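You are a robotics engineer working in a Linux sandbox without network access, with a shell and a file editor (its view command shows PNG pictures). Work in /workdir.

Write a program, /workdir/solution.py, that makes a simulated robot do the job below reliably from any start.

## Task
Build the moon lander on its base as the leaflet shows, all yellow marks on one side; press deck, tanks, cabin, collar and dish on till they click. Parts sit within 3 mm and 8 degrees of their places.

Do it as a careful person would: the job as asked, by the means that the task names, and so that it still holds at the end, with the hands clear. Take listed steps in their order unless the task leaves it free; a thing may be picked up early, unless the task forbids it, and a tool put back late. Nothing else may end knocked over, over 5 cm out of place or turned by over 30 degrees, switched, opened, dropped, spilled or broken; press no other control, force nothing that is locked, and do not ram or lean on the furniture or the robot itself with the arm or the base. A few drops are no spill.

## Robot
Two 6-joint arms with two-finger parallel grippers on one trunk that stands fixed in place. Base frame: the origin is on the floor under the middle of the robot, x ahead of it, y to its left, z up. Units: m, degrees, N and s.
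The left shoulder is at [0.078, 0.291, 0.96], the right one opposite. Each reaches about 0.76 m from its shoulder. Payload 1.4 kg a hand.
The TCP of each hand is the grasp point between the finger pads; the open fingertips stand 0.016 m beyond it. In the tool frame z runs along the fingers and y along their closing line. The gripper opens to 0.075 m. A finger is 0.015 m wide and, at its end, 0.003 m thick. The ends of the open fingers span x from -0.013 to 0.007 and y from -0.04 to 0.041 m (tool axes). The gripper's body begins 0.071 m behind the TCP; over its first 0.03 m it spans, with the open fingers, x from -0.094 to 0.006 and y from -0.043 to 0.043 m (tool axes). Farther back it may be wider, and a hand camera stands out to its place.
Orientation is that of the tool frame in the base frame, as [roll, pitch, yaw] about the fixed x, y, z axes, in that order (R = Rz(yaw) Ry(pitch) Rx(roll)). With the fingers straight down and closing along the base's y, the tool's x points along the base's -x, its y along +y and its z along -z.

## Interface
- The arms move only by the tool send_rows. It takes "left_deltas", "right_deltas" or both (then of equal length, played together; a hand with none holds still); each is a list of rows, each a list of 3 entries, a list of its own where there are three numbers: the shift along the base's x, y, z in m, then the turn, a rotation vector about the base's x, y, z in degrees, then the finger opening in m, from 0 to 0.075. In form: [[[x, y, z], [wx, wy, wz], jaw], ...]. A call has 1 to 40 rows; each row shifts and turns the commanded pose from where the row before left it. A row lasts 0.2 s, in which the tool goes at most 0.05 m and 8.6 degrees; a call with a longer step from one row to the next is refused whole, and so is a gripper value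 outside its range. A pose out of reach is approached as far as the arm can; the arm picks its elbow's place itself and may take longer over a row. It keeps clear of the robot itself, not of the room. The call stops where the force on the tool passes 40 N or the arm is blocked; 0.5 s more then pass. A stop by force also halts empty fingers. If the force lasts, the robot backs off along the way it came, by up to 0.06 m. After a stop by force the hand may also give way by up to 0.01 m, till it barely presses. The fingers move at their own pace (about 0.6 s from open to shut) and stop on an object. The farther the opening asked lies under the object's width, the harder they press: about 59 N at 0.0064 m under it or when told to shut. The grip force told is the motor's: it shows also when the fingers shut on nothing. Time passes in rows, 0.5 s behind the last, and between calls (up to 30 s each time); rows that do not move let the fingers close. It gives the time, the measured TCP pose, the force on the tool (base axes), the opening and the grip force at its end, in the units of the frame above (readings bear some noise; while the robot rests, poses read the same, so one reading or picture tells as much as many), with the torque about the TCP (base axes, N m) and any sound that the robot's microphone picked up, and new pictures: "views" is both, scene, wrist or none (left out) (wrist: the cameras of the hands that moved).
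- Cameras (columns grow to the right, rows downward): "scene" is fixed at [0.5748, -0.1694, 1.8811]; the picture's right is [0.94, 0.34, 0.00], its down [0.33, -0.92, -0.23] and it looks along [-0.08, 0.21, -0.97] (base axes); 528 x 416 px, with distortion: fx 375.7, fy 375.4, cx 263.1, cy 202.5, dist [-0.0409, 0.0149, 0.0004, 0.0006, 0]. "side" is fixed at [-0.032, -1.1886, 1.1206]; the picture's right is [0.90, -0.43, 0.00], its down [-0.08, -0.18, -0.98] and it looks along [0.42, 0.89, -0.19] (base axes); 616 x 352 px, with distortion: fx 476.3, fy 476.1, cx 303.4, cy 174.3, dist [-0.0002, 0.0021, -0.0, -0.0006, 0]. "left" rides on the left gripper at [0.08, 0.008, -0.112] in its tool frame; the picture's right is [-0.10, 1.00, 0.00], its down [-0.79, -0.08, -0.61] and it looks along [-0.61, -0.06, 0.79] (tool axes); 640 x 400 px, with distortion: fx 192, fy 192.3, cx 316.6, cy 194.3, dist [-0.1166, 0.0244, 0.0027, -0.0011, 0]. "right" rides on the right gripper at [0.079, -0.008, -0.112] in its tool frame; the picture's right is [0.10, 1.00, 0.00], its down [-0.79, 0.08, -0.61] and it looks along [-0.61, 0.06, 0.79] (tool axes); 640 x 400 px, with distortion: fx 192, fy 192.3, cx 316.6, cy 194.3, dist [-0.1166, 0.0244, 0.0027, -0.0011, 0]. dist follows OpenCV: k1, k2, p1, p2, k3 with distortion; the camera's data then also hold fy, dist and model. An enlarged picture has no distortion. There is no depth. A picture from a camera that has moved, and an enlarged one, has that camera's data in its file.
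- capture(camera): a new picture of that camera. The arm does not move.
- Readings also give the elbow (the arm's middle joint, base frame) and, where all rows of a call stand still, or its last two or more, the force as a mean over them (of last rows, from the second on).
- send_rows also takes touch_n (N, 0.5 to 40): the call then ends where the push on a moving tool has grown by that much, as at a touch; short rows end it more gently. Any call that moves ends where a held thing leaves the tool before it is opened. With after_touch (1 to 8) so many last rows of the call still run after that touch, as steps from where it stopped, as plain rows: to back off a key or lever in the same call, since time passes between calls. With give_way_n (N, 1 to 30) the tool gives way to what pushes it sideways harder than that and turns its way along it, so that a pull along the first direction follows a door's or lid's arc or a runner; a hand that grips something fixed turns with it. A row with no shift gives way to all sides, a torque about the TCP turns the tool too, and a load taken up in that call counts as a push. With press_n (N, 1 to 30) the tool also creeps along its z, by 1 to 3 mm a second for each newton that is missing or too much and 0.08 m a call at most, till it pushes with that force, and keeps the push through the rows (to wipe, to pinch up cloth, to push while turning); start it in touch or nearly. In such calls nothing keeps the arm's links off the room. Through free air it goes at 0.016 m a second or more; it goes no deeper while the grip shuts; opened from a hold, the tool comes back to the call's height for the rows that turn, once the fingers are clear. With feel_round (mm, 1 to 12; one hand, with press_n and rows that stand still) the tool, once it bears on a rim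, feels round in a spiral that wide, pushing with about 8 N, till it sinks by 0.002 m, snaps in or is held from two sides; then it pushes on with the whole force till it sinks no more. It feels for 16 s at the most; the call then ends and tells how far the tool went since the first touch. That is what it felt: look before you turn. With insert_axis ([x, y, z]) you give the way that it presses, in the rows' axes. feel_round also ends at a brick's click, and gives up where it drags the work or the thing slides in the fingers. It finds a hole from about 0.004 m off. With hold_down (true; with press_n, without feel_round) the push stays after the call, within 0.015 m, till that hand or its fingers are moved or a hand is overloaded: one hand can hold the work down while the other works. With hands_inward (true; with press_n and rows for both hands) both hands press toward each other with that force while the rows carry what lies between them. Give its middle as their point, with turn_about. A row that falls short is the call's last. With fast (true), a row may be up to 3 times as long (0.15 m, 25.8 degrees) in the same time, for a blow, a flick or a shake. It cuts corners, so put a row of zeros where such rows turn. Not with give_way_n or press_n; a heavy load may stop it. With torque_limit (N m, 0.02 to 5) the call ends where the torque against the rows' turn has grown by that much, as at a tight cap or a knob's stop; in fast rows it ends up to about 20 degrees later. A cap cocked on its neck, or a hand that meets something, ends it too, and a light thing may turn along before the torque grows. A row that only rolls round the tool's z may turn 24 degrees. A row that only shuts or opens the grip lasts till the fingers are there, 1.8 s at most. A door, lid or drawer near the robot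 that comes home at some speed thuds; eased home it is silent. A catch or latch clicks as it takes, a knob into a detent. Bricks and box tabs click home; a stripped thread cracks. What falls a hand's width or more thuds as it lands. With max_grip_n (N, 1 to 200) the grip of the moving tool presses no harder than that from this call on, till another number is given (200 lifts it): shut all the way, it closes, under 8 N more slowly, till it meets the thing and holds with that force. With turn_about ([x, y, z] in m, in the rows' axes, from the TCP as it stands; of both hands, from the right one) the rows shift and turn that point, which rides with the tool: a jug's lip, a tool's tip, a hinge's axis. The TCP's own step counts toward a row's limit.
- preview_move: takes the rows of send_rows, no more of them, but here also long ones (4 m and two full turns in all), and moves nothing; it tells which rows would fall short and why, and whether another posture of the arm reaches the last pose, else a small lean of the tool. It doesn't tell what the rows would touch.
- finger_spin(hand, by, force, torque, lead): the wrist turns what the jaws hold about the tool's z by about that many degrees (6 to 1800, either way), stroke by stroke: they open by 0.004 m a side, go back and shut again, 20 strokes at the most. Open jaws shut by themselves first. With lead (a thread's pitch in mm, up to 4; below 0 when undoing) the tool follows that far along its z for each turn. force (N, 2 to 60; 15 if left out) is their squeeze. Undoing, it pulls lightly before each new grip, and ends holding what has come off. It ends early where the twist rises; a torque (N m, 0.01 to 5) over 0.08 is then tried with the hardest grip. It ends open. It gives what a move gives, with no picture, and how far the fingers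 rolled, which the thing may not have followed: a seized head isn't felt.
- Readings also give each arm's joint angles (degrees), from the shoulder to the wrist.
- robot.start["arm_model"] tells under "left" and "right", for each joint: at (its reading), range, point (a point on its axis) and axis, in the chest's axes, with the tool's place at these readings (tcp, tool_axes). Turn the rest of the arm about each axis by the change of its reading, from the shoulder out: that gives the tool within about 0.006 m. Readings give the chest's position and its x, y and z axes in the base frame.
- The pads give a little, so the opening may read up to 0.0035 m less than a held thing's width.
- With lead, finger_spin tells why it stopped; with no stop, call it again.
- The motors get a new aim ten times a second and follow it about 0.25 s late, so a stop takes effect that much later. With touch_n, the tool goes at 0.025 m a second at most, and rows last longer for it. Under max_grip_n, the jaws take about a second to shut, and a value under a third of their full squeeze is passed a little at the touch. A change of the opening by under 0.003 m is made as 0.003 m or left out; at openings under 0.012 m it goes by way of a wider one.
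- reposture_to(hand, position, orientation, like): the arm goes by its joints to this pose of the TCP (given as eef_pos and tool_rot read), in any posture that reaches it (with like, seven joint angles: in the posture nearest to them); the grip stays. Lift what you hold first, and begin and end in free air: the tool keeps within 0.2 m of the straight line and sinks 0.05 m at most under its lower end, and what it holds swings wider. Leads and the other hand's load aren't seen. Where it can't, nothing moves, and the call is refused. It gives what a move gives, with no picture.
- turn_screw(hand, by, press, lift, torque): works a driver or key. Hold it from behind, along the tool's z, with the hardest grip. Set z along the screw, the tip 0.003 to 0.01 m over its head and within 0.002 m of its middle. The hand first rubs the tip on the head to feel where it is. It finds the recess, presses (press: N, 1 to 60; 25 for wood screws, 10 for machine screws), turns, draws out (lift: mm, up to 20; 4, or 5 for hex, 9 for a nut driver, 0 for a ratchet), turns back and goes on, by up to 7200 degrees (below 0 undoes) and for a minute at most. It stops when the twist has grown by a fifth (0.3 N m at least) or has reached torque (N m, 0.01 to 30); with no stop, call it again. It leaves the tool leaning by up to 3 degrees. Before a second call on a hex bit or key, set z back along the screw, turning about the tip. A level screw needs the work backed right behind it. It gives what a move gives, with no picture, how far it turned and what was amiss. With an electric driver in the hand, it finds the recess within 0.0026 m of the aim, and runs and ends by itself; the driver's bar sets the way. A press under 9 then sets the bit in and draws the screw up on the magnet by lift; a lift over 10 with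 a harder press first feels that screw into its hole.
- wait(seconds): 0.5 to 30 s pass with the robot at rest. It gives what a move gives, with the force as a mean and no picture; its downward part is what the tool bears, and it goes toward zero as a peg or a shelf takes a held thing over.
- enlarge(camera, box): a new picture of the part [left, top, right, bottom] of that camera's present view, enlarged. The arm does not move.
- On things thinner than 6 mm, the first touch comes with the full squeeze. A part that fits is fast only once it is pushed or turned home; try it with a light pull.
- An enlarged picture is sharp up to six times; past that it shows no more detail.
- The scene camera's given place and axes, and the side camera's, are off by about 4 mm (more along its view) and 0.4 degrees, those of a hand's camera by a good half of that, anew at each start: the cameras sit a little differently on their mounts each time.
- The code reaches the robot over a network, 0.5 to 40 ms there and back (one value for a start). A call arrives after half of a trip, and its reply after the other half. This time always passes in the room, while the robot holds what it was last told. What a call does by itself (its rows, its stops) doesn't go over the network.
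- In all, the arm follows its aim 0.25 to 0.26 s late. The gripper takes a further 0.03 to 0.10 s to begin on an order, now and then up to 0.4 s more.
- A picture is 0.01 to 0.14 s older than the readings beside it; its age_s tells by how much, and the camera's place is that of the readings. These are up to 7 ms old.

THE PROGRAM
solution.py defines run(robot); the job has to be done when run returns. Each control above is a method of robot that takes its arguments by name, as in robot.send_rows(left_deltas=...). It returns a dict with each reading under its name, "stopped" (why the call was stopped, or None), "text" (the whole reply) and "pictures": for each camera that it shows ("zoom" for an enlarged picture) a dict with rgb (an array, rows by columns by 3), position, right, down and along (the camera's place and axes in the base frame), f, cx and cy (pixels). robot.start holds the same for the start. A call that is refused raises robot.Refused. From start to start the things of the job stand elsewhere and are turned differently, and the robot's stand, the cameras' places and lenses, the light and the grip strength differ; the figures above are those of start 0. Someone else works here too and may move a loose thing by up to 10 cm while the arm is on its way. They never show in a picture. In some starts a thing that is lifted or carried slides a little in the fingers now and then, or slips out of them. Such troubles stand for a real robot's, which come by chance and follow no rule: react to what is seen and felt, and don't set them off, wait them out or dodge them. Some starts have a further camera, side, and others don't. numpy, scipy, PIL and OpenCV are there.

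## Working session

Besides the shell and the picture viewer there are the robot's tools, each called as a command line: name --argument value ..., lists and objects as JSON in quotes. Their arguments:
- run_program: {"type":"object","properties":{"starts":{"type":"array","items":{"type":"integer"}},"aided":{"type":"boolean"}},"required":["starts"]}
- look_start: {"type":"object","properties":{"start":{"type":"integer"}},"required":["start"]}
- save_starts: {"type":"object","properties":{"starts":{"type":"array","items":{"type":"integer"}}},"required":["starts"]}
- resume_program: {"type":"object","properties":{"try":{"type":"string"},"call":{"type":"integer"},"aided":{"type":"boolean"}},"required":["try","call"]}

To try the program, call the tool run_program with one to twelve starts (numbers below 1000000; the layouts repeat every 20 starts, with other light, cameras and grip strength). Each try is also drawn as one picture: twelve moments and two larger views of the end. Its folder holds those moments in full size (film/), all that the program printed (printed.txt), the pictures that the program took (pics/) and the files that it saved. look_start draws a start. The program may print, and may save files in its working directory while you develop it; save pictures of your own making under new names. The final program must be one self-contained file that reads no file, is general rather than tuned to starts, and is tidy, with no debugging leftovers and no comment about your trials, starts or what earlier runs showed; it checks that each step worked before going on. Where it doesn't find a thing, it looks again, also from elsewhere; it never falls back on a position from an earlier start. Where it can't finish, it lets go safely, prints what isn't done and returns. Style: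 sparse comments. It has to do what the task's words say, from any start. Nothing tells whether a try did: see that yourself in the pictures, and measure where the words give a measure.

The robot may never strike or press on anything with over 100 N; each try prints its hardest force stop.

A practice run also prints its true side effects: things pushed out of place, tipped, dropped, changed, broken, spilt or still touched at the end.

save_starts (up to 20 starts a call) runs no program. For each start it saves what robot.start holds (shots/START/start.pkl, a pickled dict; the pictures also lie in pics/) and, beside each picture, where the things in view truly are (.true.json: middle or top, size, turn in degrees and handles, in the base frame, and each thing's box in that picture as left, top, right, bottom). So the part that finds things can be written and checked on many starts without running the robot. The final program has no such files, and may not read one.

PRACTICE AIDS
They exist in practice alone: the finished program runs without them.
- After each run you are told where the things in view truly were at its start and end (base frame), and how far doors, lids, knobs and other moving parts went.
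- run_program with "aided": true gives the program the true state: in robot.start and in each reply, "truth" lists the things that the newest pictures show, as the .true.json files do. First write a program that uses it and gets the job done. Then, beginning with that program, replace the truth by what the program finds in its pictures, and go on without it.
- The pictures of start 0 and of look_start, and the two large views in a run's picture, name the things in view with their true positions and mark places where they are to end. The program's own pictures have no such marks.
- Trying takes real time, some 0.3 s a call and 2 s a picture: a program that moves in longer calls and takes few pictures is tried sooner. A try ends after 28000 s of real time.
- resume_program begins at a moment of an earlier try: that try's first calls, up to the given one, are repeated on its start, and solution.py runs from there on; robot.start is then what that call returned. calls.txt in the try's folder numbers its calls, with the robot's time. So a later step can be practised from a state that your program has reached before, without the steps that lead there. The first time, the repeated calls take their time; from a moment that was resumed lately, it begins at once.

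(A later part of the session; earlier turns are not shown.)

```bash
cd /workdir; cat src/a_math.py src/b_shape.py src/c_models.py src/c_parts.py
```

```text
"""Builds the moon lander: finds every part by its shape, plans a grip, and fits it under visual control."""
import contextlib
import copy
import functools
import itertools
import re
from dataclasses import dataclass, field

import cv2
import numpy as np
from scipy.spatial.transform import Rotation

MM = 0.001
EX, EY, EZ = np.eye(3)
HANDS = ("left", "right")


# ---------------------------------------------------------------- frames

def unit(v):
    v = np.asarray(v, float)
    return v / np.maximum(np.linalg.norm(v, axis=-1, keepdims=True), 1e-12)


def norm(v):
    return np.linalg.norm(v, axis=-1)


def rot(vector):
    """Rotation matrices of rotation vectors in radians."""
    v = np.asarray(vector, float)
    return Rotation.from_rotvec(v.reshape(-1, 3)).as_matrix().reshape(v.shape + (3,))


def turn(axis, degrees):
    return rot(np.radians(np.asarray(degrees, float))[..., None] * axis)


def rotvec(R):
    return Rotation.from_matrix(R.reshape(-1, 3, 3)).as_rotvec().reshape(R.shape[:-1])


def frame(R=np.eye(3), p=(0, 0, 0)):
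    R, p = np.asarray(R, float), np.asarray(p, float)
    T = np.zeros(np.broadcast_shapes(R.shape[:-2], p.shape[:-1]) + (4, 4))
    T[..., :3, :3], T[..., :3, 3], T[..., 3, 3] = R, p, 1
    return T


def inv(T):
    R = np.swapaxes(T[..., :3, :3], -1, -2)
    return frame(R, -(R @ T[..., :3, 3:])[..., 0])


def apply(T, points):
    return points @ np.swapaxes(T[..., :3, :3], -1, -2) + (T[..., None, :3, 3] if T.ndim > 2 else T[:3, 3])


def shifted(T, by):
    return frame(T[..., :3, :3], T[..., :3, 3] + by)


def nudged(T, twist):
    """T shifted by twist[:3] and turned about its own origin by twist[3:], both in the outer axes."""
    return frame(rot(twist[..., 3:]) @ T[..., :3, :3], T[..., :3, 3] + twist[..., :3])


def between(A, B):
    """The twist for which nudged(A, twist) is B."""
    return np.concatenate([B[..., :3, 3] - A[..., :3, 3],
                           rotvec(B[..., :3, :3] @ np.swapaxes(A[..., :3, :3], -1, -2))], -1)


def angle(a, b):
    return np.degrees(np.arccos(np.clip(np.sum(unit(a) * unit(b), -1), -1, 1)))


def swing(a, b):
    """The smallest rotation that takes direction a to direction b."""
    axis = np.cross(a, b)
    if norm(axis) < 1e-9:
        axis = np.cross(a, EX if abs(a[0]) < 0.9 else EY)
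    return turn(unit(axis), angle(a, b))


def heading(T):
    return np.degrees(np.arctan2(T[1, 0] - T[0, 1], T[0, 0] + T[1, 1]))


# ---------------------------------------------------------------- shapes

def ring(r, z, n=24, x=0, y=0, phase=0.0):
    a = (np.arange(n) + phase) * 2 * np.pi / n
    return np.stack([x + r * np.cos(a), y + r * np.sin(a), np.full(n, float(z))], 1)


def rect(a, b, z, x=0, y=0, cut=0):
    """Outline with half sides a and b, and corners cut off by cut."""
    quarter = [(a, b - cut), (a - cut, b)] if cut else [(a, b)]
    half = quarter + [(-u, v) for u, v in quarter[::-1]]
    return np.array([(x + u, y + v, z) for u, v in half + [(-u, -v) for u, v in half]], float)


def spun(outline, degrees):
    return outline @ turn(EZ, degrees).T


class Solid:
    """A convex body through a stack of outlines."""

    def __init__(self, rings):
        self.rings = rings
        after = np.roll(rings, -1, 1)
        self.sides = unit(np.cross(after[1:] - rings[:-1], rings[1:] - after[:-1]))
        self.caps = unit(np.cross(rings, after).sum(1)[[0, -1]]) * [[-1], [1]]
        self.normals = np.vstack([self.sides.reshape(-1, 3), self.caps])
        self.corners = rings.reshape(-1, 3)
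        self.offsets = (self.corners @ self.normals.T).max(0)
        self.centre = (self.corners.min(0) + self.corners.max(0)) / 2
        self.radius = norm(self.corners - self.centre).max()

    def distance(self, points):
        return (points @ self.normals.T - self.offsets).max(-1)

    def entry(self, eye, rays, grow=0.0):
        """After what multiple of each ray from the eye it enters the body; infinite if it passes by."""
        to, length = self.centre - eye, norm(rays)
        entry = np.full(len(rays), np.inf)
        near = np.flatnonzero(to @ to - np.maximum(rays @ to / length, 0) ** 2 < (self.radius + abs(grow)) ** 2)
        if len(near):
            slope = rays[near] @ self.normals.T
            t = (self.offsets + grow - self.normals @ eye) / np.where(abs(slope) < 1e-12, 1e-12, slope)
            enter = np.where(slope <= -1e-12, t, 0).max(1, initial=0)
            entry[near] = np.where(enter < np.where(slope > -1e-12, t, np.inf).min(1), enter, np.inf)
        return entry


class Shape:
    """Convex bodies and painted lines, given in mm, with points along every edge that a camera may see."""
    OUTLINE, CREASE, RIDGE = range(3)

    def __init__(self, step=1.0):
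        self.step, self.solids, self.colours, self.lines, self.patches, self.bands = step, [], [], [], [], []

    def loft(self, colour, *rings, creases=True):
        solid = Solid(np.array(rings) * MM)
        R, S = solid.rings, solid.sides
        faces = np.concatenate([np.broadcast_to(solid.caps[0], S[:1].shape), S,
                                np.broadcast_to(solid.caps[1], S[:1].shape)])
        for a, b, m, n in ((R, np.roll(R, -1, 1), faces[:-1], faces[1:]), (R[:-1], R[1:], np.roll(S, 1, 1), S)):
            a, b, m, n = (v.reshape(-1, 3) for v in (a, b, m, n))
            self.lines.append((a, b, m, n, (np.sum(m * n, 1) < 0.84) * creases))
        self.solids.append(solid)
        self.colours.append(colour)

    def lathe(self, colour, *profile, n=24, **where):
        self.loft(colour, *(ring(r, z, n, **where) for r, z in profile))

    def block(self, colour, a, b, z0, z1, x=0, y=0, cut=0, chamfer=0, spin=0):
        rings = [rect(a, b, z0, x, y, cut), rect(a, b, z1 - chamfer * 1.5, x, y, cut)]
        rings += [rect(a - chamfer, b - chamfer, z1, x, y, cut)] if chamfer else []
        self.loft(colour, *(spun(r, spin) for r in rings))

    def rod(self, colour, r, a, b, n=12):
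        R = swing(EZ, unit(np.subtract(b, a)))
        self.loft(colour, ring(r, 0, n) @ R.T + a, ring(r, 0, n) @ R.T + b)

    def mark(self, outline, facing=None, colour=None, kind=CREASE, closed=True):
        """A line on a surface; with a colour, the outline of a patch."""
        a, b = outline * MM, np.roll(outline, -1, 0) * MM
        if not closed:
            a, b = a[:-1], b[:-1]
        n = unit((a + b) * [1, 1, 0]) if facing is None else np.tile(unit(facing), (len(a), 1))
        self.lines.append((a, b, n, n, np.full(len(a), kind)))
        if colour:
            self.patches.append((colour, a, n[0]))

    def band(self, colour, r, low, high):
        self.mark(ring(r, low))
        self.mark(ring(r, high))
        self.bands.append((colour, low * MM, high * MM))

    def finish(self):
        a, b, m, n, kind = (np.concatenate(v) for v in zip(*self.lines))
        count = np.ceil(norm(b - a) / (self.step * MM)).astype(int).clip(1)
        k = np.repeat(np.arange(len(a)), count)
        part = (np.arange(len(k)) - (np.cumsum(count) - count)[k] + 0.5) / count[k]
        self.points = a[k] + (b - a)[k] * part[:, None]
        self.spans = (b - a)[k] / count[k, None]
        self.face_a, self.face_b, self.kind = m[k], n[k], kind[k]
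        self.lot = (np.arange(len(k)) * 0.6180339887) % 1
        self.corners = np.vstack([s.corners for s in self.solids])
        self.low, self.high = self.corners.min(0), self.corners.max(0)
        self.centre = (self.low + self.high) / 2
        self.radius = norm(self.corners - self.centre).max()
        self.dev = (a, b, k, part)  #DEV
        return self

    def hides(self, eye, points, grow):
        hidden = np.zeros(len(points), bool)
        rays, to = unit(points - eye), self.centre - eye
        near = np.flatnonzero(norm(to - np.maximum(rays @ to, 0)[:, None] * rays) < self.radius + abs(grow))
        if len(near):
            hidden[near] = np.any([s.entry(eye, points[near] - eye, grow) < 1 for s in self.solids], 0)
        return hidden

    def cast(self, eye, rays):
        """Where the rays from the eye meet the shape, as multiples of them, and its colour there."""
        entries = np.array([s.entry(eye, rays) for s in self.solids])
        depth, colours = entries.min(0), np.array(self.colours, object)[entries.argmin(0)]
        points = eye + rays * np.minimum(depth, 9)[:, None]
        for colour, low, high in self.bands:
            colours[(low < points[:, 2]) & (points[:, 2] < high)] = colour
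        for colour, outline, facing in self.patches:
            inward = np.cross(facing, np.roll(outline, -1, 0) - outline)
            sides = points @ inward.T - (outline * inward).sum(1)
            colours[(abs((points - outline[0]) @ facing) < MM) & (abs(np.sign(sides).sum(1)) == len(outline))] = colour
        return depth, colours

    def distance(self, points):
        return np.min([s.distance(points) for s in self.solids], 0)


# ---------------------------------------------------------------- the kit, in mm
# A part's origin is the mouth of its socket, z points up and its yellow mark faces -x.

def line(*points):
    return np.array(points, float)


def mat_shape():
    s = Shape(3.0)
    s.block("mat", 160, 400, -2, 0)
    s.block("wood", 160, 400, -9, -2)
    for y in range(-380, 381, 20):
        y += (-0.15, 0.16, -0.31, 0, 0.31)[y // 20 % 5]
        s.mark(line((-140, y, 0), (140, y, 0)), EZ, kind=Shape.RIDGE, closed=False)
    for x in range(-140, 141, 20):
        s.mark(line((x, -380, 0), (x, 380, 0)), EZ, kind=Shape.RIDGE, closed=False)
    s.mark(rect(6.7, 57.4, 0, -149.6, 323.2), EZ, "label")
    return s.finish()


def base_shape():
    s = Shape(1.5)
    s.block("dark", 97.4, 94.8, 0, 12.5, x=-6.4)
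    s.block("moon", 89.5, 91.8, 12.5, 15.3, x=-0.7)
    s.lathe("dark", (13, 15.3), (13, 23.6))
    s.lathe("dark", (8.95, 23.6), (8.95, 55.9), (8, 57.8))
    s.block("dark", 4, 6, 57.8, 73.7, chamfer=1.1)
    s.block("dark", 3, 6, 15.3, 21.4, x=-77, chamfer=0.9)
    s.mark(rect(5.1, 35.2, 12.6, -97.1), EZ, "yellow")
    return s.finish()


def rack_shape():
    s = Shape(1.5)
    s.block("wood", 9.9, 89.9, 0, 53.8)
    for y in (-72, -24, 24, 72):
        s.block("wood", 2.8, 2.8, 53.8, 60, y=y, chamfer=0.7)
    return s.finish()


def bell_shape():
    s = Shape()
    s.lathe("dark", (25.1, 0), (24.7, 5.3))
    s.lathe("dark", (23.5, 5.3), (22, 11))
    s.lathe("dark", (20.8, 11), (15.1, 24))
    s.lathe("chrome", (15.1, 24), (15.1, 33.7))
    s.mark(ring(9.45, 33.7), EZ)
    return s.finish()


def tank_shape(colour):
    s = Shape()
    s.lathe(colour, (10.9, 0), (12.75, 2.5), (13.08, 3.3), (13.08, 20.5), (12.57, 22), (10.74, 25), (7.77, 27), (3, 28))
    s.band("chrome", 13.08, 10.8, 13.9)
    s.mark(ring(4.3, 0), -EZ)
    return s.finish()


def collar_shape():
    s = Shape()
    s.lathe("copper", (14.1, 0), (14.1, 13.15))
    s.lathe("chrome", (3, 13.15), (3, 19.9), (2.04, 21.2), n=16)
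    s.band("dark", 14.1, 3.86, 5.82)
    s.mark(ring(4.3, 0), -EZ, "dark")
    return s.finish()


def dish_shape():
    s = Shape()
    s.lathe("chrome", (10, 0), (10, 12))
    s.lathe("white", (10, 12), (18.5, 15.6), (19.1, 25.1))
    s.mark(ring(17.5, 25.1), EZ)
    return s.finish()


def rover_shape():
    s = Shape()
    s.block("white", 17, 8, 0, 17.7)
    for x, side in itertools.product((-11, 0, 11), (-1, 1)):
        s.rod("dark", 4.5, (x, side * 8, 4.66), (x, side * 11.05, 4.66), 16)
    s.mark(rect(14.1, 6.6, 18.35), EZ, "red")
    return s.finish()


KNEE, ANKLE = np.array([19.15, 0, 4.75]), np.array([38.05, 0, -50])


def leg_shape():
    s = Shape()
    s.block("chrome", 7.85, 7.85, 0, 13.75, cut=1.37)
    s.mark(rect(3.5, 3.5, 13.75), EZ)
    s.mark(rect(3.5, 3.5, 0), -EZ)
    middle = KNEE + 0.52 * (ANKLE - KNEE)
    s.rod("chrome", 2.2, (7, 0, 6.5), KNEE)
    s.rod("gold", 2.96, KNEE, middle)
    s.rod("chrome", 2.03, middle, ANKLE)
    s.lathe("gold", (7.95, -54), (10, -51.1), (10, -50.3), x=ANKLE[0])
    return s.finish()


def wing_shape():
    s = Shape()
    s.block("chrome", 7.9, 8.9, 0, 13.75, cut=1.46)
    s.mark(rect(3.4, 3.4, 13.75), EZ)
    s.block("chrome", 5.1, 2.86, 0, 2.7, x=13)
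    s.block("blue", 31, 21.95, 0, 2, x=49.1)
    for x in np.linspace(18.1, 80.1, 7)[1:-1]:
        s.mark(line((x, -21.95, 2), (x, 21.95, 2)), EZ, kind=Shape.RIDGE, closed=False)
    for y in (-11, 0, 11):
        s.mark(line((18.1, y, 2), (80.1, y, 2)), EZ, kind=Shape.RIDGE, closed=False)
    return s.finish()


def deck_shape():
    s = Shape()
    corner = 1 / np.cos(np.pi / 8)
    s.lathe("gold", (61.8 * corner, 0), (61.8 * corner, 10.2), n=8, phase=0.5)
    s.lathe("grey", (61.3 * corner, 10.2), (61.3 * corner, 12.1), n=8, phase=0.5)
    s.block("dark", 16.9, 16.9, 12.1, 41.75, cut=3)
    s.block("dark", 4, 7, 41.75, 51, chamfer=1.2)
    for k, colour in enumerate(("white", "orange") * 2):
        x, y, _ = turn(EZ, 90 * k) @ [40, 0, 0]
        s.lathe(colour, (4, 12.1), (4, 18.7), (2.77, 19.9), n=16, x=x, y=y)
        s.mark(ring(8.9, 12.2, 24, x, y), EZ, colour)
        s.block("chrome", 3.03, 3.03, 12.1, 21.7, x=52, chamfer=0.9, spin=45 + 90 * k)
    s.mark(rect(2.9, 15.9, 12.2, -58), EZ, "yellow")
    return s.finish()


def cabin_shape():
    s = Shape()
    corner = 1 / np.cos(np.pi / 12)
    s.lathe("cream", (27.1 * corner, 0), (27.1 * corner, 23.9), (17.07 * corner, 40), n=12, phase=0.5)
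    s.lathe("cream", (4.1, 40), (4.1, 45.3), (2.8, 46.85), n=16)
    s.block("dark", 6.9, 56, 0, 4.76)
    for y in (-41.05, 41.05):
        s.block("dark", 3, 3, 4.76, 16, y=y, chamfer=0.9)
    window = line((-24.9, -4, 27.7), (-24.9, 4, 27.7), (-20.2, 4, 35.3), (-20.2, -4, 35.3))
    for a in (-30, 0, 30):
        s.mark(spun(window, a), spun(line(-0.85, 0, 0.53), a), "dark")
    s.mark(line((-27.3, -6, 2.2), (-27.3, 6, 2.2), (-27.3, 6, 20.3), (-27.3, -6, 20.3)), -EX, "yellow")
    return s.finish()


# ---------------------------------------------------------------- the hand and its grips, in tool axes

FINGER = line((16, -4.7, 2.9, 0), (-10.6, -29.7, 7.5, 0.8), (-36, -58, 18, 3.1), (-47, -80, 22, 4), (-59, -94, 22, 4.5))
PAD = np.array([-1, 0, 10]) * MM
WIDEST = 0.075


def finger_shape(side):
    s = Shape()
    rings = [line((6.7, 0, z), (6.7, side * thick, z), (back, side * thick, z), (back, side * recess, z))[::side]
             for z, back, thick, recess in FINGER]
    for upper, lower in zip(rings[1:], rings):
        s.loft("dark", upper, lower, creases=False)
    return s.finish()


def palm_shape():
    s = Shape(5.0)
    s.block("dark", 52, 48, -88, -56, x=-44)
    s.lathe("dark", (36, -230), (36, -88), n=8, x=-44)
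    return s.finish()


def camera_shape():
    s = Shape(5.0)
    s.block("dark", 44, 6, -131, -119, x=36)
    s.block("dark", 13, 21, -137, -111, x=89)
    return s.finish()


def hand_balls():
    """Balls that fill the hand: centre, radius and the side to which each moves with the opening."""
    balls, z = [], 14.6
    while z > -52:
        back, thick = (np.interp(-z, -FINGER[:, 0], FINGER[:, k]) for k in (1, 2))
        r = thick / 2
        for x, side in itertools.product(np.linspace(back + r, 6.7 - r, int((6.7 - back) / (1.9 * r)) + 2), (-1, 1)):
            balls.append((x, side * r, z, r, side))
        z -= 1.6 * r
    balls += [(x, y, -70, 17, 0) for x in (-82, -56, -31, -6) for y in (-33, -11, 11, 33)]
    balls += [(-90, 11 * side, -54, 7, side) for side in (-1, 1)]
    balls += [(x, 0, -125, 9, 0) for x in (0, 20, 40, 60)] + [(89, y, -124, 17, 0) for y in (-8, 8)]
    balls += [(-44, 0, -110, 34, 0), (-44, 0, -170, 56, 0)]
    balls = np.array(balls)
    return balls[:, :3] * MM, balls[:, 3] * MM, balls[:, 4]


FINGERS, PALM, CAMERA = {side: finger_shape(side) for side in (-1, 1)}, palm_shape(), camera_shape()
BALLS, RADII, SIDES = hand_balls()


def hand_shapes(T, opening):
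    return [(shape, T @ frame(p=side * opening / 2 * EY)) for side, shape in FINGERS.items()] + [(PALM, T), (CAMERA, T)]


def hand_at(T, opening, some=slice(None)):
    """Centres of the hand's balls for tool poses T."""
    local = BALLS[some] + np.asarray(opening)[..., None, None] / 2 * SIDES[some, None] * EY
    return local @ np.swapaxes(T[..., :3, :3], -1, -2) + T[..., None, :3, 3]


@dataclass
class Grip:
    """The tool's pose in a part's axes; a firm grip is one with which the part can be fitted."""
    T: np.ndarray
    width: float
    cost: float = 0.0
    firm: bool = True


def leaning(closing, down, lean):
    return turn(closing, -lean) @ np.stack([np.cross(closing, down), closing, down], 1)


LEANS = (-30, -20, -10, 0, 8, 16, 23, 29, 35, 40, 45, 50)
STEEP = (-135, -120, -105, -90, -75, -62, -52, -44, -37, 58, 68, 79, 90, 105, 120, 135)


def grips_from_above(width, headings, floors, leans=LEANS, cost=0.0, back=0.0):
    """Grips across the part's axis with the fingertips down to each floor; higher floors cost more."""
    grips = []
    for spin, (k, floor), lean in itertools.product(headings, enumerate(floors), leans):
        R = leaning(turn(EZ, spin) @ EY, -EZ, lean)
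        tips = (line((6.7, 0, 16), (-4.7, 0, 16)) * MM - PAD) @ R[2]
        T = frame(R, turn(EZ, spin) @ [-back * MM, 0, floor * MM - tips.min()] - R @ PAD)
        grips.append(Grip(T, width * MM, cost + 0.4 * k + min(((lean - 15) / 45) ** 2, 2), abs(lean) < 60))
    return grips


def grips_around(centre, closing, down, width, leans, cost=0.0, firm=False):
    """Grips at a point, with the hand either way round."""
    grips = []
    for side, lean in itertools.product((1, -1), leans):
        R = leaning(side * unit(closing), unit(down), lean)
        grips.append(Grip(frame(R, np.multiply(centre, MM) - R @ PAD), width * MM, cost + ((lean - 10) / 45) ** 2, firm))
    return grips


def leg_grips():
    strut = unit(ANKLE - KNEE)
    grips = grips_from_above(15.7, (0, 180), (3,))
    grips += grips_from_above(20.2, (45, 135, 225, 315), (3,), LEANS[6:], 1.5)
    grips += grips_from_above(15.7, (90, 270), (7,), LEANS[8:], 2.0, 3.4)
    grips += grips_around((0, 1, 6.9), EZ, -EY, 13.75, (0, 15, 30, 42), 0.3)
    for (share, width), roll in itertools.product(((0.3, 5.9), (0.68, 4.1)), (0, 20, -20, 60, 120, 180, -60, -90, 90)):
        down = turn(strut, roll) @ -EY
        grips += grips_around(KNEE + share * (ANKLE - KNEE) - 1.5 * down, np.cross(down, strut), down, width,
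                              (-15, 5, 25, 40) if abs(roll) <= 20 else (5, 30), 0.5 * (roll != 0))
    return grips


def wing_grips():
    grips = grips_from_above(17.8, (0, 180), (3,))
    grips += grips_from_above(21.8, (45, 135, 225, 315), (5,), LEANS[6:], 1.5, 2.5)
    grips += grips_from_above(15.8, (90, 270), (6,), LEANS[7:], 1.0, 3.5)
    for side in (-1, 1):
        grips += grips_around((36, -13 * side, 1), EZ, (-0.4, side, 0), 2, (-15, 10), 1.5, True)
    return grips


# ---------------------------------------------------------------- parts and their places

@dataclass(eq=False)
class Kind:
    """A sort of part: the ways round it fits, what carries it, its seats there and the height of their peg."""
    name: str
    shape: Shape
    ways: int
    carrier: str
    seats: list
    peg: float
    clicks: bool
    grips: list
    rests: list = field(default_factory=lambda: [np.eye(3)])

    @property
    def round(self):
        return self.ways > 2

    @property
    def spins(self):
        return frame(turn(EZ, np.arange(self.ways) * 360 / self.ways))


def seat(z, out=0, spin=0):
    return frame(turn(EZ, spin)) @ frame(p=np.array([out, 0, z]) * MM)


def tank_kind(colour, spin):
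    grips = grips_from_above(26.1, (0,), (4, 9, 13)) + grips_from_above(26.1, (0,), (5,), STEEP)
    grips += grips_around((0, 0, 14), EZ, EX, 28, (0,), 1.5)
    return Kind(colour + " tank", tank_shape(colour), 24, "deck", [seat(11.9, 40, spin + a) for a in (0, 180)],
                8 * MM, True, grips, [np.eye(3), turn(EY, 93)])


MAT, BASE, RACK = mat_shape(), base_shape(), rack_shape()
KINDS = {kind.name: kind for kind in (
    Kind("rover", rover_shape(), 2, "base", [frame(turn(EZ, 90), (-0.077, 0, 0.016))], 5.4 * MM, False,
         grips_from_above(34, (90,), (4, 7)) + grips_from_above(16, (0,), (10.5,), cost=0.7)),
    Kind("bell", bell_shape(), 24, "base", [seat(24)], 49.7 * MM, False, grips_from_above(30.2, (0,), (24,))),
    Kind("deck", deck_shape(), 1, "base", [seat(58.3)], 15.4 * MM, True,
         grips_from_above(33.8, (0, 90, 180, 270), (22,))
         + grips_from_above(43.6, (45, 135, 225, 315), (22,), LEANS[5:], 2.0)),
    Kind("leg", leg_shape(), 1, "deck", [seat(12.1, 52, a) for a in (45, 135, 225, 315)], 9.6 * MM, False,
         leg_grips(), [turn(EX, 91.5), np.eye(3)]),
    tank_kind("white", 0),
    tank_kind("orange", 90),
    Kind("cabin", cabin_shape(), 1, "deck", [seat(41.75)], 9.25 * MM, True,
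         grips_from_above(54.2, [a for a in range(0, 360, 30) if a % 180], (8, 14), LEANS[2:])),
    Kind("wing", wing_shape(), 1, "cabin", [seat(4.76, 41.05, a) for a in (90, 270)], 11.2 * MM, False,
         wing_grips()),
    Kind("collar", collar_shape(), 24, "cabin", [seat(40)], 6.85 * MM, True, grips_from_above(28.2, (0,), (2.5,), LEANS + STEEP)),
    Kind("dish", dish_shape(), 24, "collar", [seat(13.15)], 8.05 * MM, True, grips_from_above(38, (0,), (11,), LEANS + STEEP),
         [np.eye(3), turn(EY, 61)]))}
FIXTURES = Kind("base", BASE, 1, "", [], 0, False, []), Kind("rack", RACK, 2, "", [], 0, False, [])
STEPS = (("rover", "bell"), ("deck",), ("leg",), ("white tank", "orange tank"), ("cabin",), ("wing",), ("collar",),
         ("dish",))
```

```bash
cd /workdir; cat src/d_view.py src/e_arm.py
```

```text
# ---------------------------------------------------------------- pictures and edge fitting

class View:
    """A picture with its camera; T takes camera axes (right, down, along) to the world."""

    def __init__(self, picture, T=None):
        self.rgb = picture["rgb"]
        self.size = np.array(self.rgb.shape[1::-1])
        self.f = np.array([picture["f"], picture.get("fy", picture["f"])], float)
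        self.c = np.array([picture["cx"], picture["cy"]], float) - 0.5
        self.dist = np.array(picture.get("dist", np.zeros(5)), float)
        u, _, vt = np.linalg.svd(np.array([picture["right"], picture["down"], picture["along"]]).T)
        self.given = frame(u @ vt, picture["position"])
        self.T = self.given if T is None else T
        self.blurs, self.riders = {}, []

    @property
    def matrix(self):
        return np.array([[self.f[0], 0, self.c[0]], [0, self.f[1], self.c[1]], [0, 0, 1]])

    def around(self, points, border):
        """The part of the view that holds the points."""
        uv = self.pixels(points)
        low = (uv.min(0) - border).clip(0, self.size - 16).astype(int)
        high = (uv.max(0) + border).clip(low + 16, self.size).astype(int)
        view = copy.copy(self)
        view.rgb, view.size, view.c, view.blurs = self.rgb[low[1]:high[1], low[0]:high[0]], high - low, self.c - low, {}
        return view

    def halved(self):
        view = copy.copy(self)
        view.size, view.f, view.c, view.blurs = self.size // 2, self.f / 2, (self.c - 0.5) / 2, {}
        view.rgb = cv2.resize(self.rgb[:2 * view.size[1], :2 * view.size[0]], view.size.tolist(), interpolation=cv2.INTER_AREA)
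        return view

    def pixels(self, points):
        local = (points - self.T[:3, 3]) @ self.T[:3, :3]
        depth = np.maximum(local[..., 2], 1e-4)
        x, y = (local[..., 0] / depth).clip(-3, 3), (local[..., 1] / depth).clip(-3, 3)
        if self.dist.any():
            k1, k2, p1, p2, k3 = self.dist
            r2 = x * x + y * y
            gain = 1 + r2 * (k1 + r2 * (k2 + r2 * k3))
            x, y = x * gain + 2 * p1 * x * y + p2 * (r2 + 2 * x * x), y * gain + p1 * (r2 + 2 * y * y) + 2 * p2 * x * y
        return np.where(local[..., 2:] > 0.005, np.stack([x, y], -1) * self.f + self.c, -1e4)

    def rays(self, pixels):
        """Directions in the camera's own axes."""
        xy = (np.asarray(pixels, float).reshape(-1, 2) - self.c) / self.f
        if self.dist.any() and len(xy):
            xy = cv2.undistortPointsIter(xy[:, None], np.eye(3), self.dist, None, None,
                                         (cv2.TERM_CRITERIA_COUNT, 20, 0))[:, 0]
        return unit(np.c_[xy, np.ones(len(xy))])

    def on_plane(self, pixels, z):
        rays = self.rays(pixels) @ self.T[:3, :3].T
        return self.T[:3, 3] + rays * (z - self.T[2, 3]) / np.minimum(rays[:, 2:], -1e-3)

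    def inside(self, pixels, border=4):
        return np.all((pixels >= border) & (pixels <= self.size - 1 - border), -1)

    def blurred(self, sigma):
        if sigma not in self.blurs:
            self.blurs[sigma] = cv2.GaussianBlur(np.log(self.rgb.astype(np.float32) + 20), (0, 0), sigma)
        return self.blurs[sigma]

    def grain(self, sigma):
        """Direction of the edges at each pixel as a doubled angle, of length 1 where they are clear."""
        if ("grain", sigma) not in self.blurs:
            if sigma:
                grain = cv2.GaussianBlur(self.grain(0), (0, 0), sigma)
            else:
                gx, gy = (cv2.Sobel(self.blurred(0.8), -1, *d, scale=1 / 4) for d in ((1, 0), (0, 1)))
                xx, xy, yy = (gx * gx).sum(2), (gx * gy).sum(2), (gy * gy).sum(2)
                grain = np.dstack([xx - yy, 2 * xy]) / (xx + yy + 0.15 ** 2)[..., None]
            self.blurs["grain", sigma] = grain
        return self.blurs["grain", sigma]


def take_picture(robot, camera, lens, points=None, margin=0.01):
    """The camera's whole view, or an enlarged one that holds the points; lens tells where they lie in it."""
    if points is None:
        return View(robot("capture", camera=camera)["pictures"][camera])
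    uv = lens.pixels(points).clip(0, lens.size)
    border = margin * lens.f[0] / norm(points.mean(0) - lens.T[:3, 3])
    half = np.clip(((np.ptp(uv, axis=0) / 2 + border) / lens.size).max(), 1 / 12, 0.45) * lens.size
    middle = ((uv.min(0) + uv.max(0)) / 2).clip(half, lens.size - half)
    box = [int(round(v)) for v in np.r_[middle - half, middle + half]]
    return View(robot("enlarge", camera=camera, box=box)["pictures"]["zoom"])


def sample(image, pixels):
    flat = np.ascontiguousarray(pixels, np.float32).reshape(-1, 2)
    rows = np.pad(flat, ((0, -len(flat) % 1024 or 1024), (0, 0))).reshape(-1, 1024, 2)
    values = cv2.remap(image, rows, None, cv2.INTER_LINEAR, borderMode=cv2.BORDER_REPLICATE)
    return values.reshape((-1,) + image.shape[2:])[:len(flat)].reshape(pixels.shape[:-1] + image.shape[2:])


def visible_edges(view, shape, T, others=(), spacing=4.0):
    """Indices, pixels and picture normals of the shape's edge points that the view should show."""
    eye = apply(inv(T), view.T[:3, 3])
    look = unit(eye - shape.points)
    a, b = np.sum(look * shape.face_a, 1), np.sum(look * shape.face_b, 1)
    k = np.flatnonzero((a * b < 0) | ((shape.kind > 0) & (np.minimum(a, b) > 0.04)))
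    uv = view.pixels(apply(T, shape.points[k]))
    along = view.pixels(apply(T, shape.points[k] + 0.1 * shape.spans[k])) - uv
    keep = view.inside(uv) & (shape.lot[k] * spacing < 10 * norm(along))
    k, uv, along = k[keep], uv[keep], unit(along[keep])
    keep = ~shape.hides(eye, shape.points[k] + 0.2 * MM * look[k], -0.02 * MM)
    for other, U, grow in [*others, *((other, view.T @ U, grow) for other, U, grow in view.riders)]:
        live = np.flatnonzero(keep)
        back = inv(U)
        keep[live] = ~other.hides(apply(back, view.T[:3, 3]), apply(back @ T, shape.points[k[live]]), grow)
    return k[keep], uv[keep], along[keep] @ [[0, 1], [-1, 0]]


def edge_profiles(view, uv, normal, ridge, reach):
    """Edge strength, from 0 to 1, at steps across each edge point."""
    step = 1 if reach <= 12 else 2
    offsets = np.arange(-np.ceil(reach / step) - 2, np.ceil(reach / step) + 3) * step
    across = uv[:, None] + offsets[:, None] * normal[:, None]
    aside = 1.5 * step * normal[:, None] @ [[0, 1], [-1, 0]]
    image = view.blurred(0.8 * step)
    left, right = sample(image, across - aside), sample(image, across + aside)
    tone = (left + right + sample(image, across)) / 3
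    slope = norm(tone[:, 3:-1] - tone[:, 1:-3])
    slope = np.maximum(slope - 0.5 * norm(left - right)[:, 2:-2], 0) / 0.12
    grey = tone.mean(2)
    crest = (grey[:, 2:-2] - np.maximum(grey[:, :-4], grey[:, 4:]) / 2 - (grey[:, :-4] + grey[:, 4:]) / 4) / 0.025
    strength = np.where(ridge[:, None], np.maximum(crest, 0), slope) * view.inside(across[:, 2:-2], 2)
    return offsets[2:-2], strength


@dataclass
class Matches:
    """Edge points of a shape, each with the plane through the camera on which the picture shows it."""
    view: View
    index: np.ndarray
    points: np.ndarray
    planes: np.ndarray
    weight: np.ndarray
    expected: int

    def residual(self, T, camera):
        """Misses in pixels, and their change with a twist of the shape and of the camera."""
        P = apply(T, self.points)
        offset = P - camera[:3, 3]
        m = self.planes @ camera[:3, :3].T * (self.view.f[0] / norm(offset))[:, None]
        return np.sum(m * offset, 1), np.c_[m, np.cross(P - T[:3, 3], m)], -np.c_[m, np.cross(offset, m)]


def match_edges(view, shape, T, reach, others=(), spacing=4.0, seen=None):
    k, uv, normal = seen or visible_edges(view, shape, T, others, spacing)
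    offsets, strength = edge_profiles(view, uv, normal, shape.kind[k] == Shape.RIDGE, reach + 1)
    mid = strength[:, 1:-1]
    peak = (mid >= strength[:, :-2]) & (mid > strength[:, 2:]) & (mid > 0.3)
    merit = peak * mid / (1 + mid) * np.exp(-(offsets[1:-1] / reach) ** 2)
    found = np.flatnonzero(merit.max(1, initial=0) > 0)
    best = merit[found].argmax(1) + 1
    a, b, c = (strength[found, best + i] for i in (-1, 0, 1))
    shift = offsets[best] + (offsets[1] - offsets[0]) * 0.5 * (a - c) / (a - 2 * b + c)
    at = uv[found] + shift[:, None] * normal[found]
    planes = unit(np.cross(view.rays(at), view.rays(at + normal[found] @ [[0, 1], [-1, 0]])))
    return Matches(view, k[found], shape.points[k[found]], planes, b * b / (1 + b * b), len(k))


def soft(residual, scale):
    return 1 / (1 + (residual / scale) ** 2) ** 2


@dataclass
class Sight:
    """A shape in a view. With a pose of its own it stays there, and the camera is what is sought."""
    view: View
    shape: Shape
    others: list = field(default_factory=list)
    T: np.ndarray = None
    spacing: float = 4.0

    def place(self, X):
        if self.T is None:
            return X
        self.view.T = X
        return self.T

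    def edges(self, X):
        return visible_edges(self.view, self.shape, self.place(X), self.others, self.spacing)

    def matches(self, X, reach, seen=None):
        return match_edges(self.view, self.shape, self.place(X), reach, seen=seen or self.edges(X))

    def residual(self, matches, X):
        r, by_shape, by_camera = matches.residual(self.place(X), self.view.T)
        return r, by_shape if self.T is None else by_camera

    def flow(self, X, count):
        """Some edge points, their directions, and how they move in the picture with a twist."""
        k, uv, normal = self.edges(X)
        keep = np.flatnonzero(self.shape.kind[k] != Shape.RIDGE)
        keep = keep[np.linspace(0, len(keep) - 1, min(count, len(keep))).astype(int)]
        P, uv, (nx, ny) = apply(self.place(X), self.shape.points[k[keep]]), uv[keep], normal[keep].T
        moves = np.concatenate([np.broadcast_to(np.eye(3)[:, None], (3,) + P.shape),
                                np.cross(np.eye(3)[:, None], P - X[:3, 3])]) * (1e-4 if self.T is None else -1e-4)
        return uv, np.stack([nx * nx - ny * ny, 2 * nx * ny], 1), (self.view.pixels(P + moves) - uv) / 1e-4


def spread(shift, degrees):
    return np.diag(np.r_[np.broadcast_to(shift, 3) * MM, np.radians(np.broadcast_to(degrees, 3))])


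def hinged(T, pivot, shift, degrees):
    """The spread of a pose T that may shift along, and turn about, the axes of a pivot."""
    R = pivot[:3, :3]
    return np.block([[R, np.cross(R.T, T[:3, 3] - pivot[:3, 3]).T], [0 * R, R]]) @ spread(shift, degrees)


def search(sights, X, root, keep=3):
    """The poses near X, within the spread root, at which the edges agree best with the pictures."""
    rng = np.random.default_rng(0)
    flows = [(s.view,) + s.flow(X, 160) for s in sights]
    flows = [(view, uv, way, np.tensordot(root.T, flow, 1)) for view, uv, way, flow in flows if len(uv) > 5]
    if not flows:
        return [X]
    gain = np.sqrt(max((flow ** 2).sum((0, 2)).mean() for *_, flow in flows))
    tries = rng.normal(size=(2000, root.shape[1])) * rng.uniform(0.3, 1.5, (2000, 1))
    for blur in [b for b in (8, 4, 2) if b < gain / 2.5] + [1]:
        for _ in range(2):
            merit = sum(np.einsum("tpc,pc->t", sample(view.grain(blur), uv + np.tensordot(tries, flow, 1)), way)
                        for view, uv, way, flow in flows)
            merit = merit / max(merit.max(), 1e-6) - 0.008 * (tries ** 2).sum(1)
            best = tries[np.argsort(-merit)[:40]]
            step = rng.normal(size=(15,) + best.shape) * min(1.2 * blur / gain, 0.5) * rng.uniform(0.3, 2, (15, 40, 1))
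            tries = np.vstack([best, (best + step).reshape(-1, best.shape[1])])
    chosen = []
    for t in best:
        if len(chosen) < keep and all(max(norm(np.tensordot(t - u, f[3], 1)).mean() for f in flows) > 3 for u in chosen):
            chosen.append(t)
    return [nudged(X, root @ t) for t in chosen]


@dataclass
class Fit:
    T: np.ndarray
    score: float
    count: int
    cov: np.ndarray
    strain: float


def refine(sights, X, prior, root, reaches=(6, 3, 2)):
    """Moves X till the edges lie on those of the pictures; root spans what may differ from the prior pose."""
    back = np.linalg.pinv(root)
    H = np.eye(root.shape[1])
    for reach in reaches:
        matches = [s.matches(X, reach) for s in sights]
        for _ in range(4):
            z = back @ between(prior, X)
            H, g = np.eye(len(z)), z.copy()
            for s, m in zip(sights, matches):
                r, J = s.residual(m, X)
                J, w = J @ root, m.weight * soft(r, 0.6 * reach) * 0.5
                H, g = H + (J.T * w) @ J, g + (J.T * w) @ r
            X = nudged(prior, root @ (z - np.linalg.solve(H, g)))
    good = sum((m.weight * soft(s.residual(m, X)[0], 2.0)).sum() for s, m in zip(sights, matches))
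    count = sum(m.expected for m in matches)
    z = back @ between(prior, X)
    return Fit(X, good / max(count, 30), count, root @ np.linalg.inv(H) @ root.T, float(z @ z))


def fit(sights, prior, root, keep=3):
    fits = [refine(sights, X, prior, root) for X in search(sights, prior, root, keep)]
    best = max(fits, key=lambda f: f.score - 0.002 * f.strain)
    for s in sights:
        s.place(best.T)
    log_fit(sights, prior, root, best)  #DEV
    return best


# ---------------------------------------------------------------- arms; joint angles in degrees

LOW, HIGH = np.array([-148, -88, 20, -88, 2, -118.0]), np.array([173, 118, 175, 88, 178, 118.0])
STIFFNESS = np.radians([80, 80, 80, 10, 10, 10])
WRIST, FLANGE = np.array([0.044, 0, 0.1662]), turn(EY, 90)
PARK = np.array([-55, -25, 115, 75, 90, 0.0])
SLOP = spread(1.0, 0.25)


class Hitch(Exception):
    """A step did not go as planned."""


class Stop(Hitch):
    """An arm did not get to the end of its rows."""


class Controls:
    """Calls the robot's controls and counts the clicks that it hears."""

    def __init__(self, robot):
        self.robot, self.start, self.clicks = robot, robot.start, 0
        self.calls = 0  #DEV

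    def __call__(self, control, **arguments):
        self.calls += 1  #DEV
        try:
            reply = getattr(self.robot, control)(**arguments)
        except self.robot.Refused as refusal:
            raise Hitch(f"{control} was refused: {refusal}") from None
        self.clicks += bool(re.search(r"heard:.*(snap|click)", reply["text"]))
        log_reply(control, reply)  #DEV
        return reply


def shoulder(side):
    return np.array([0.06, -0.3 * side, 0.9601])


def chain(side, q):
    """The tool's pose, and each joint's axis with a point on it."""
    yaw, upper = turn(EZ, side * q[..., 0]), q[..., 1]
    fore = upper + q[..., 2] - 90
    links = [yaw] + [yaw @ turn(EY, a) for a in (upper, fore, fore + q[..., 3])]
    points = [np.broadcast_to(shoulder(side), yaw.shape[:-1])]
    for R, link in zip(links, ((0.02, 0, 0), (0, 0, 0.264), (0.245, 0, 0.06), (0.074, 0, 0))):
        points.append(points[-1] + R @ link)
    wrist = links[3] @ turn(EZ, -side * (q[..., 4] - 90))
    R = wrist @ turn(EX, side * q[..., 5]) @ FLANGE
    axes = [side * yaw @ EZ] + [yaw @ EY] * 3 + [-side * links[3] @ EZ, side * wrist @ EX]
    return frame(R, points[-1] + R @ WRIST), np.stack(axes, -2), np.stack(points + points[-1:], -2)


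def posture(side, T):
    """Joint angles for tool poses; not a number where they are out of reach."""
    R = T[..., :3, :3]
    wrist = T[..., :3, 3] - R @ WRIST - shoulder(side)
    yaw = np.degrees(np.arctan2(wrist[..., 1], wrist[..., 0]))
    M = turn(EZ, -yaw) @ R @ FLANGE.T
    pitch = np.arctan2(-M[..., 2, 0], M[..., 0, 0])
    x, z = norm(wrist[..., :2]) - 0.02 - 0.074 * np.cos(pitch), wrist[..., 2] + 0.074 * np.sin(pitch)
    cosine = (x * x + z * z + 0.264 ** 2 - 0.245 ** 2 - 0.06 ** 2) / (2 * np.hypot(x, z) * 0.264)
    upper = np.pi / 2 - np.arctan2(z, x) - np.arccos(np.where(abs(cosine) < 1, cosine, np.nan))
    fore = np.arctan2(0.06, 0.245) - np.arctan2(z - 0.264 * np.cos(upper), x - 0.264 * np.sin(upper))
    bend, roll = np.arcsin(M[..., 1, 0].clip(-1, 1)), np.arctan2(-M[..., 1, 2], M[..., 1, 1])
    q = np.degrees([upper, fore - upper + np.pi / 2, pitch - fore, np.pi / 2 - side * bend, side * roll])
    return np.moveaxis(np.concatenate([[side * yaw], q]), 0, -1)


def leverage(side, q, point):
    """How a point on the tool shifts, and how the tool turns, with one degree of each joint."""
    _, axes, points = chain(side, q)
    return np.radians(np.swapaxes(np.concatenate([np.cross(axes, point[..., None, :] - points), axes], -1), -1, -2))


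def windup(side, q, point, force):
    """How far the joints must be aimed past q for the tool to push with a force at a point."""
    return force @ np.degrees(leverage(side, q, point)[..., :3, :]) / STIFFNESS


def sliding(side, q, point):
    """Which way, and how readily, a point on the tool slides when it is lowered onto something: the wrist gives."""
    J = leverage(side, q, point)[:3, 3:]
    give = unit(J @ J[2])
    return give * give[2] * [1, 1, 0]


def weights(q):
    """The measure in which the arm's own weight bends each joint."""
    upper, fore, hand = np.radians([q[..., 1], q[..., 1] + q[..., 2] - 90, q[..., 1:4].sum(-1) - 90])
    wrist = np.sin(hand) * np.cos(np.radians(q[..., 4]))
    return np.stack([0 * upper, np.sin(upper) - 0.6, np.cos(fore) - 0.9, np.cos(hand), wrist, 0 * upper], -1)


class Arm:
    """One arm with its camera. It learns from pictures how its true pose differs from its readings."""

    def __init__(self, robot, name):
        self.robot, self.name, self.side = robot, name, 1 if name == "right" else -1
        self.q, self.play, self.slack = None, np.zeros(6), np.array([0.08, 0, 0, 0, 0.03, 0])
        self.way = self.way_seen = np.zeros(6)
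        self.read(robot.start)
        self.aim, self.jaw = self.q, WIDEST
        self.lens = View(robot.start["pictures"][name])
        self.mount = self.given_mount = inv(chain(self.side, self.q)[0]) @ self.lens.given
        # Joint zeros, sag, shift of the shoulder and turn of the tool.
        self.errors, self.trim = np.zeros(18), np.eye(4)
        self.doubt = np.diag(np.r_[[1, 1.5, 1.5, 2.5, 2, 2], [0, 1, 1, 1, 0.7, 0], [0.01] * 3, [0.005] * 3] ** 2)
        self.seen_at, self.moved = self.q, 1
        self.drag = np.outer([-1, 1], [0.42, 1.4, 1.0, 0.9, 0.6, 0.5])
        self.part = self.grip = None

    def read(self, reply):
        R = Rotation.from_euler("xyz", reply[self.name + "_tool_rot"], degrees=True).as_matrix()
        self.note(posture(self.side, frame(R, reply[self.name + "_eef_pos"])))
        self.width, self.force = reply[self.name + "_grip_width"], np.array(reply[self.name + "_contact_force"])

    def note(self, q):
        """Takes in new joint angles; a link trails its motor by the play of the gear."""
        if np.isfinite(q).all():
            if self.q is not None:
                self.play = (self.play + q - self.q).clip(-self.slack, self.slack)
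            self.q = q

    def bent(self, q):
        return self.errors[:6] + self.errors[6:12] * weights(q)

    def pose_at(self, q):
        T = chain(self.side, q + self.bent(q))[0]
        return self.trim @ shifted(T, self.errors[12:15]) @ frame(rot(self.errors[15:]))

    def joints_for(self, T):
        q = posture(self.side, shifted(inv(self.trim) @ T @ frame(rot(-self.errors[15:])), -self.errors[12:15]))
        return q - self.bent(q - self.errors[:6])

    @property
    def links(self):
        return self.q - self.play

    @property
    def pose(self):
        return self.pose_at(self.links)

    @property
    def load(self):
        """The pose of the part in the hand."""
        return self.pose @ inv(self.grip.T)

    def shapes(self):
        return hand_shapes(self.pose, self.width)

    def camera_change(self):
        """How the camera's pose changes with the errors."""
        T = self.pose
        camera = apply(T, self.mount[:3, 3])
        J = leverage(self.side, self.links + self.bent(self.q), camera - self.errors[12:15])
        tool = np.c_[np.cross(T[:3, :3].T, camera - T[:3, 3]), T[:3, :3].T].T
        return np.c_[J, J * weights(self.q), np.eye(6, 3), tool]

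    def camera_spread(self):
        """How far off the camera may be; the errors drift as the posture changes."""
        self.moved, self.seen_at = min(abs(self.q - self.seen_at).max() / 30, 1), self.q
        self.doubt = self.doubt + self.moved * np.diag(np.r_[[0.2] * 6, [0] * 6, [0.0006] * 3, [0.001] * 3] ** 2)
        change = self.camera_change()
        return np.linalg.cholesky(change @ self.doubt @ change.T + SLOP ** 2)

    def learn_play(self, camera):
        """The play of the first joint shows in a small move back."""
        if self.way[0] * self.way_seen[0] < 0 and self.moved < 0.12:
            sway = self.camera_change()[:3, 0]
            excess = self.way[0] * between(self.pose @ self.mount, camera)[:3] @ sway / (sway @ sway)
            self.slack[0] = np.clip(self.slack[0] - 0.35 * excess, 0, 0.3)
            self.play[0] = self.way[0] * self.slack[0]
            log("  play", round(excess, 2), round(self.slack[0], 2))  #DEV
        self.way_seen = self.way

    def learn(self, camera, cov):
        """Takes in where the camera truly is. What the errors do not explain is kept as a trim."""
        self.learn_play(camera)
        self.trim, start, change = np.eye(4), self.errors, self.camera_change()
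        gain = self.doubt @ change.T @ np.linalg.inv(change @ self.doubt @ change.T + cov + SLOP ** 2)
        for _ in range(2):
            self.errors = start + gain @ (between(self.pose @ self.mount, camera) + change @ (self.errors - start))
        self.doubt = self.doubt - gain @ change @ self.doubt
        self.trim = camera @ inv(self.pose @ self.mount)

    def picture(self, points=None, margin=0.01):
        """The whole view of the hand's camera, or a close view of some points."""
        self.lens.T = self.pose @ self.mount
        view = take_picture(self.robot, self.name, self.lens, points, margin)
        self.note(posture(self.side, view.given @ inv(self.given_mount)))
        view.T = self.pose @ self.mount
        view.riders = [(shape, inv(view.T) @ T, grow * MM) for (shape, T), grow in zip(self.shapes(), (0.8, 0.8, 4))]
        return view

    def resume(self):
        """Aims the arm at where it stands, after its aim got lost."""
        T = chain(self.side, self.q)[0]
        angles = Rotation.from_matrix(T[:3, :3]).as_euler("xyz", degrees=True)
        self.aim = self.q
        with contextlib.suppress(Hitch):
            self.read(self.robot("reposture_to", hand=self.name, position=T[:3, 3].tolist(), orientation=angles.tolist()))

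    def send(self, aims, jaw=None):
        """Plays one row for each aim, or more where a step is too long."""
        self.jaw = self.jaw if jaw is None else float(np.clip(jaw, 0, WIDEST))
        path = [self.aim]
        for aim in np.clip(aims, LOW - [0, 0, 4, 0, 0, 0] + 0.5, HIGH - 0.5):
            for count in itertools.count(1):
                part = np.linspace(path[-1], aim, count + 1)
                T = chain(self.side, part)[0]
                step = between(T[:-1], T[1:])
                if norm(step[:, :3]).max() < 0.042 and np.degrees(norm(step[:, 3:]).max()) < 8.2:
                    path += list(part[1:])
                    break
        T = chain(self.side, np.array(path))[0]
        rows = [[step[:3].tolist(), np.degrees(step[3:]).tolist(), self.jaw] for step in between(T[:-1], T[1:])]
        for first in range(0, len(rows), 40):
            reply = self.robot("send_rows", **{self.name + "_deltas": rows[first:first + 40]})
            self.aim = path[min(first + 40, len(rows))]
            self.read(reply)
            if reply["stopped"] or "out of reach" in reply["text"]:
                self.resume()
                raise Stop(f"the {self.name} arm was stopped")

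    def rest(self):
        """The aim at which no joint is drawn either way."""
        return self.q + self.drag.mean(0)

    def follow(self, path, jaw=None, hold=3):
        """Moves the links through postures, leading each motor by its friction and play, and lets up at the end."""
        path = np.vstack([self.links, path])
        steps, way, ways = np.diff(path, axis=0), np.zeros(6), []
        for step in steps:
            way = np.where(abs(step) > 0.03, np.sign(step), way)
            ways.append(way)
        ways = np.array(ways)
        motors = path[1:] + np.where(ways, ways * self.slack, self.play)
        aims = motors + self.drag.mean(0) + ways * np.ptp(self.drag, axis=0) / 2
        before = self.q
        self.send([*aims, *[aims[-1]] * hold, motors[-1] + self.drag.mean(0)], jaw)
        travel = np.where(abs(steps).sum(0) > 1.5, 1, (self.q - before) * way)
        self.play = np.where(travel > 2 * self.slack, way * self.slack, self.play)
        self.way = np.where(travel > 0.15, way, np.where(travel > 0.04, self.way * (way == self.way), self.way))
        for j in np.flatnonzero(way * hold):
            lag, k = aims[-1, j] - self.q[j], int(way[j] > 0)
            if travel[j] < 0.08:
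                self.drag[k, j] += way[j] * (0.08 if j == 0 else 0.2)
            elif abs(lag - self.drag[k, j]) < 1.5 and (j < 3 or travel[j] == 1):
                self.drag[k, j] += (0.6 if j == 0 else 0.35) * (lag - self.drag[k, j])
        log_follow(self, before, way, aims[-1], motors[-1], len(aims), hold)  #DEV

    def straight(self, goal, step=0.01):
        """Postures along a straight line from the tool's pose to a goal."""
        T = self.pose
        twist = between(T, goal)
        count = int(max(norm(twist[:3]) / step, np.degrees(norm(twist[3:])) / 5)) + 1
        path = self.joints_for(nudged(T, twist * np.linspace(0, 1, count + 1)[1:, None]))
        if not np.isfinite(path).all():
            raise Hitch(f"the {self.name} arm cannot reach")
        return path

    def trimmed(self, goal, point, slack=0.9):
        """A posture that takes a point of the tool to where it lies at the goal. The wrist sticks and slips,
        so where it is nearly right it stays, and the big joints make up for it."""
        q = self.joints_for(goal)
        if not np.isfinite(q).all():
            raise Hitch(f"the {self.name} arm cannot reach")
        q[3:] = np.where(abs(q - self.links) < slack, self.links, q)[3:]
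        for _ in range(2):
            at = apply(self.pose_at(q), point)
            q[:3] += np.linalg.solve(leverage(self.side, q, at)[:3, :3], apply(goal, point) - at)
        return q

    def settle(self, goal, within, point=PAD, tries=4):
        for _ in range(tries):
            miss = between(self.pose @ frame(p=point), goal @ frame(p=point))
            log("  settle", np.round(miss[:3] / MM, 1), np.round(np.degrees(miss[3:]), 1))  #DEV
            if norm(miss[:3]) < within and np.degrees(norm(miss[3:])) < 2:
                return
            q = self.trimmed(goal, point)
            self.follow([np.where(abs(q - self.links) < 0.07, self.links, q)])

    def set_jaw(self, opening):
        self.send([self.aim] * 2, opening)
```

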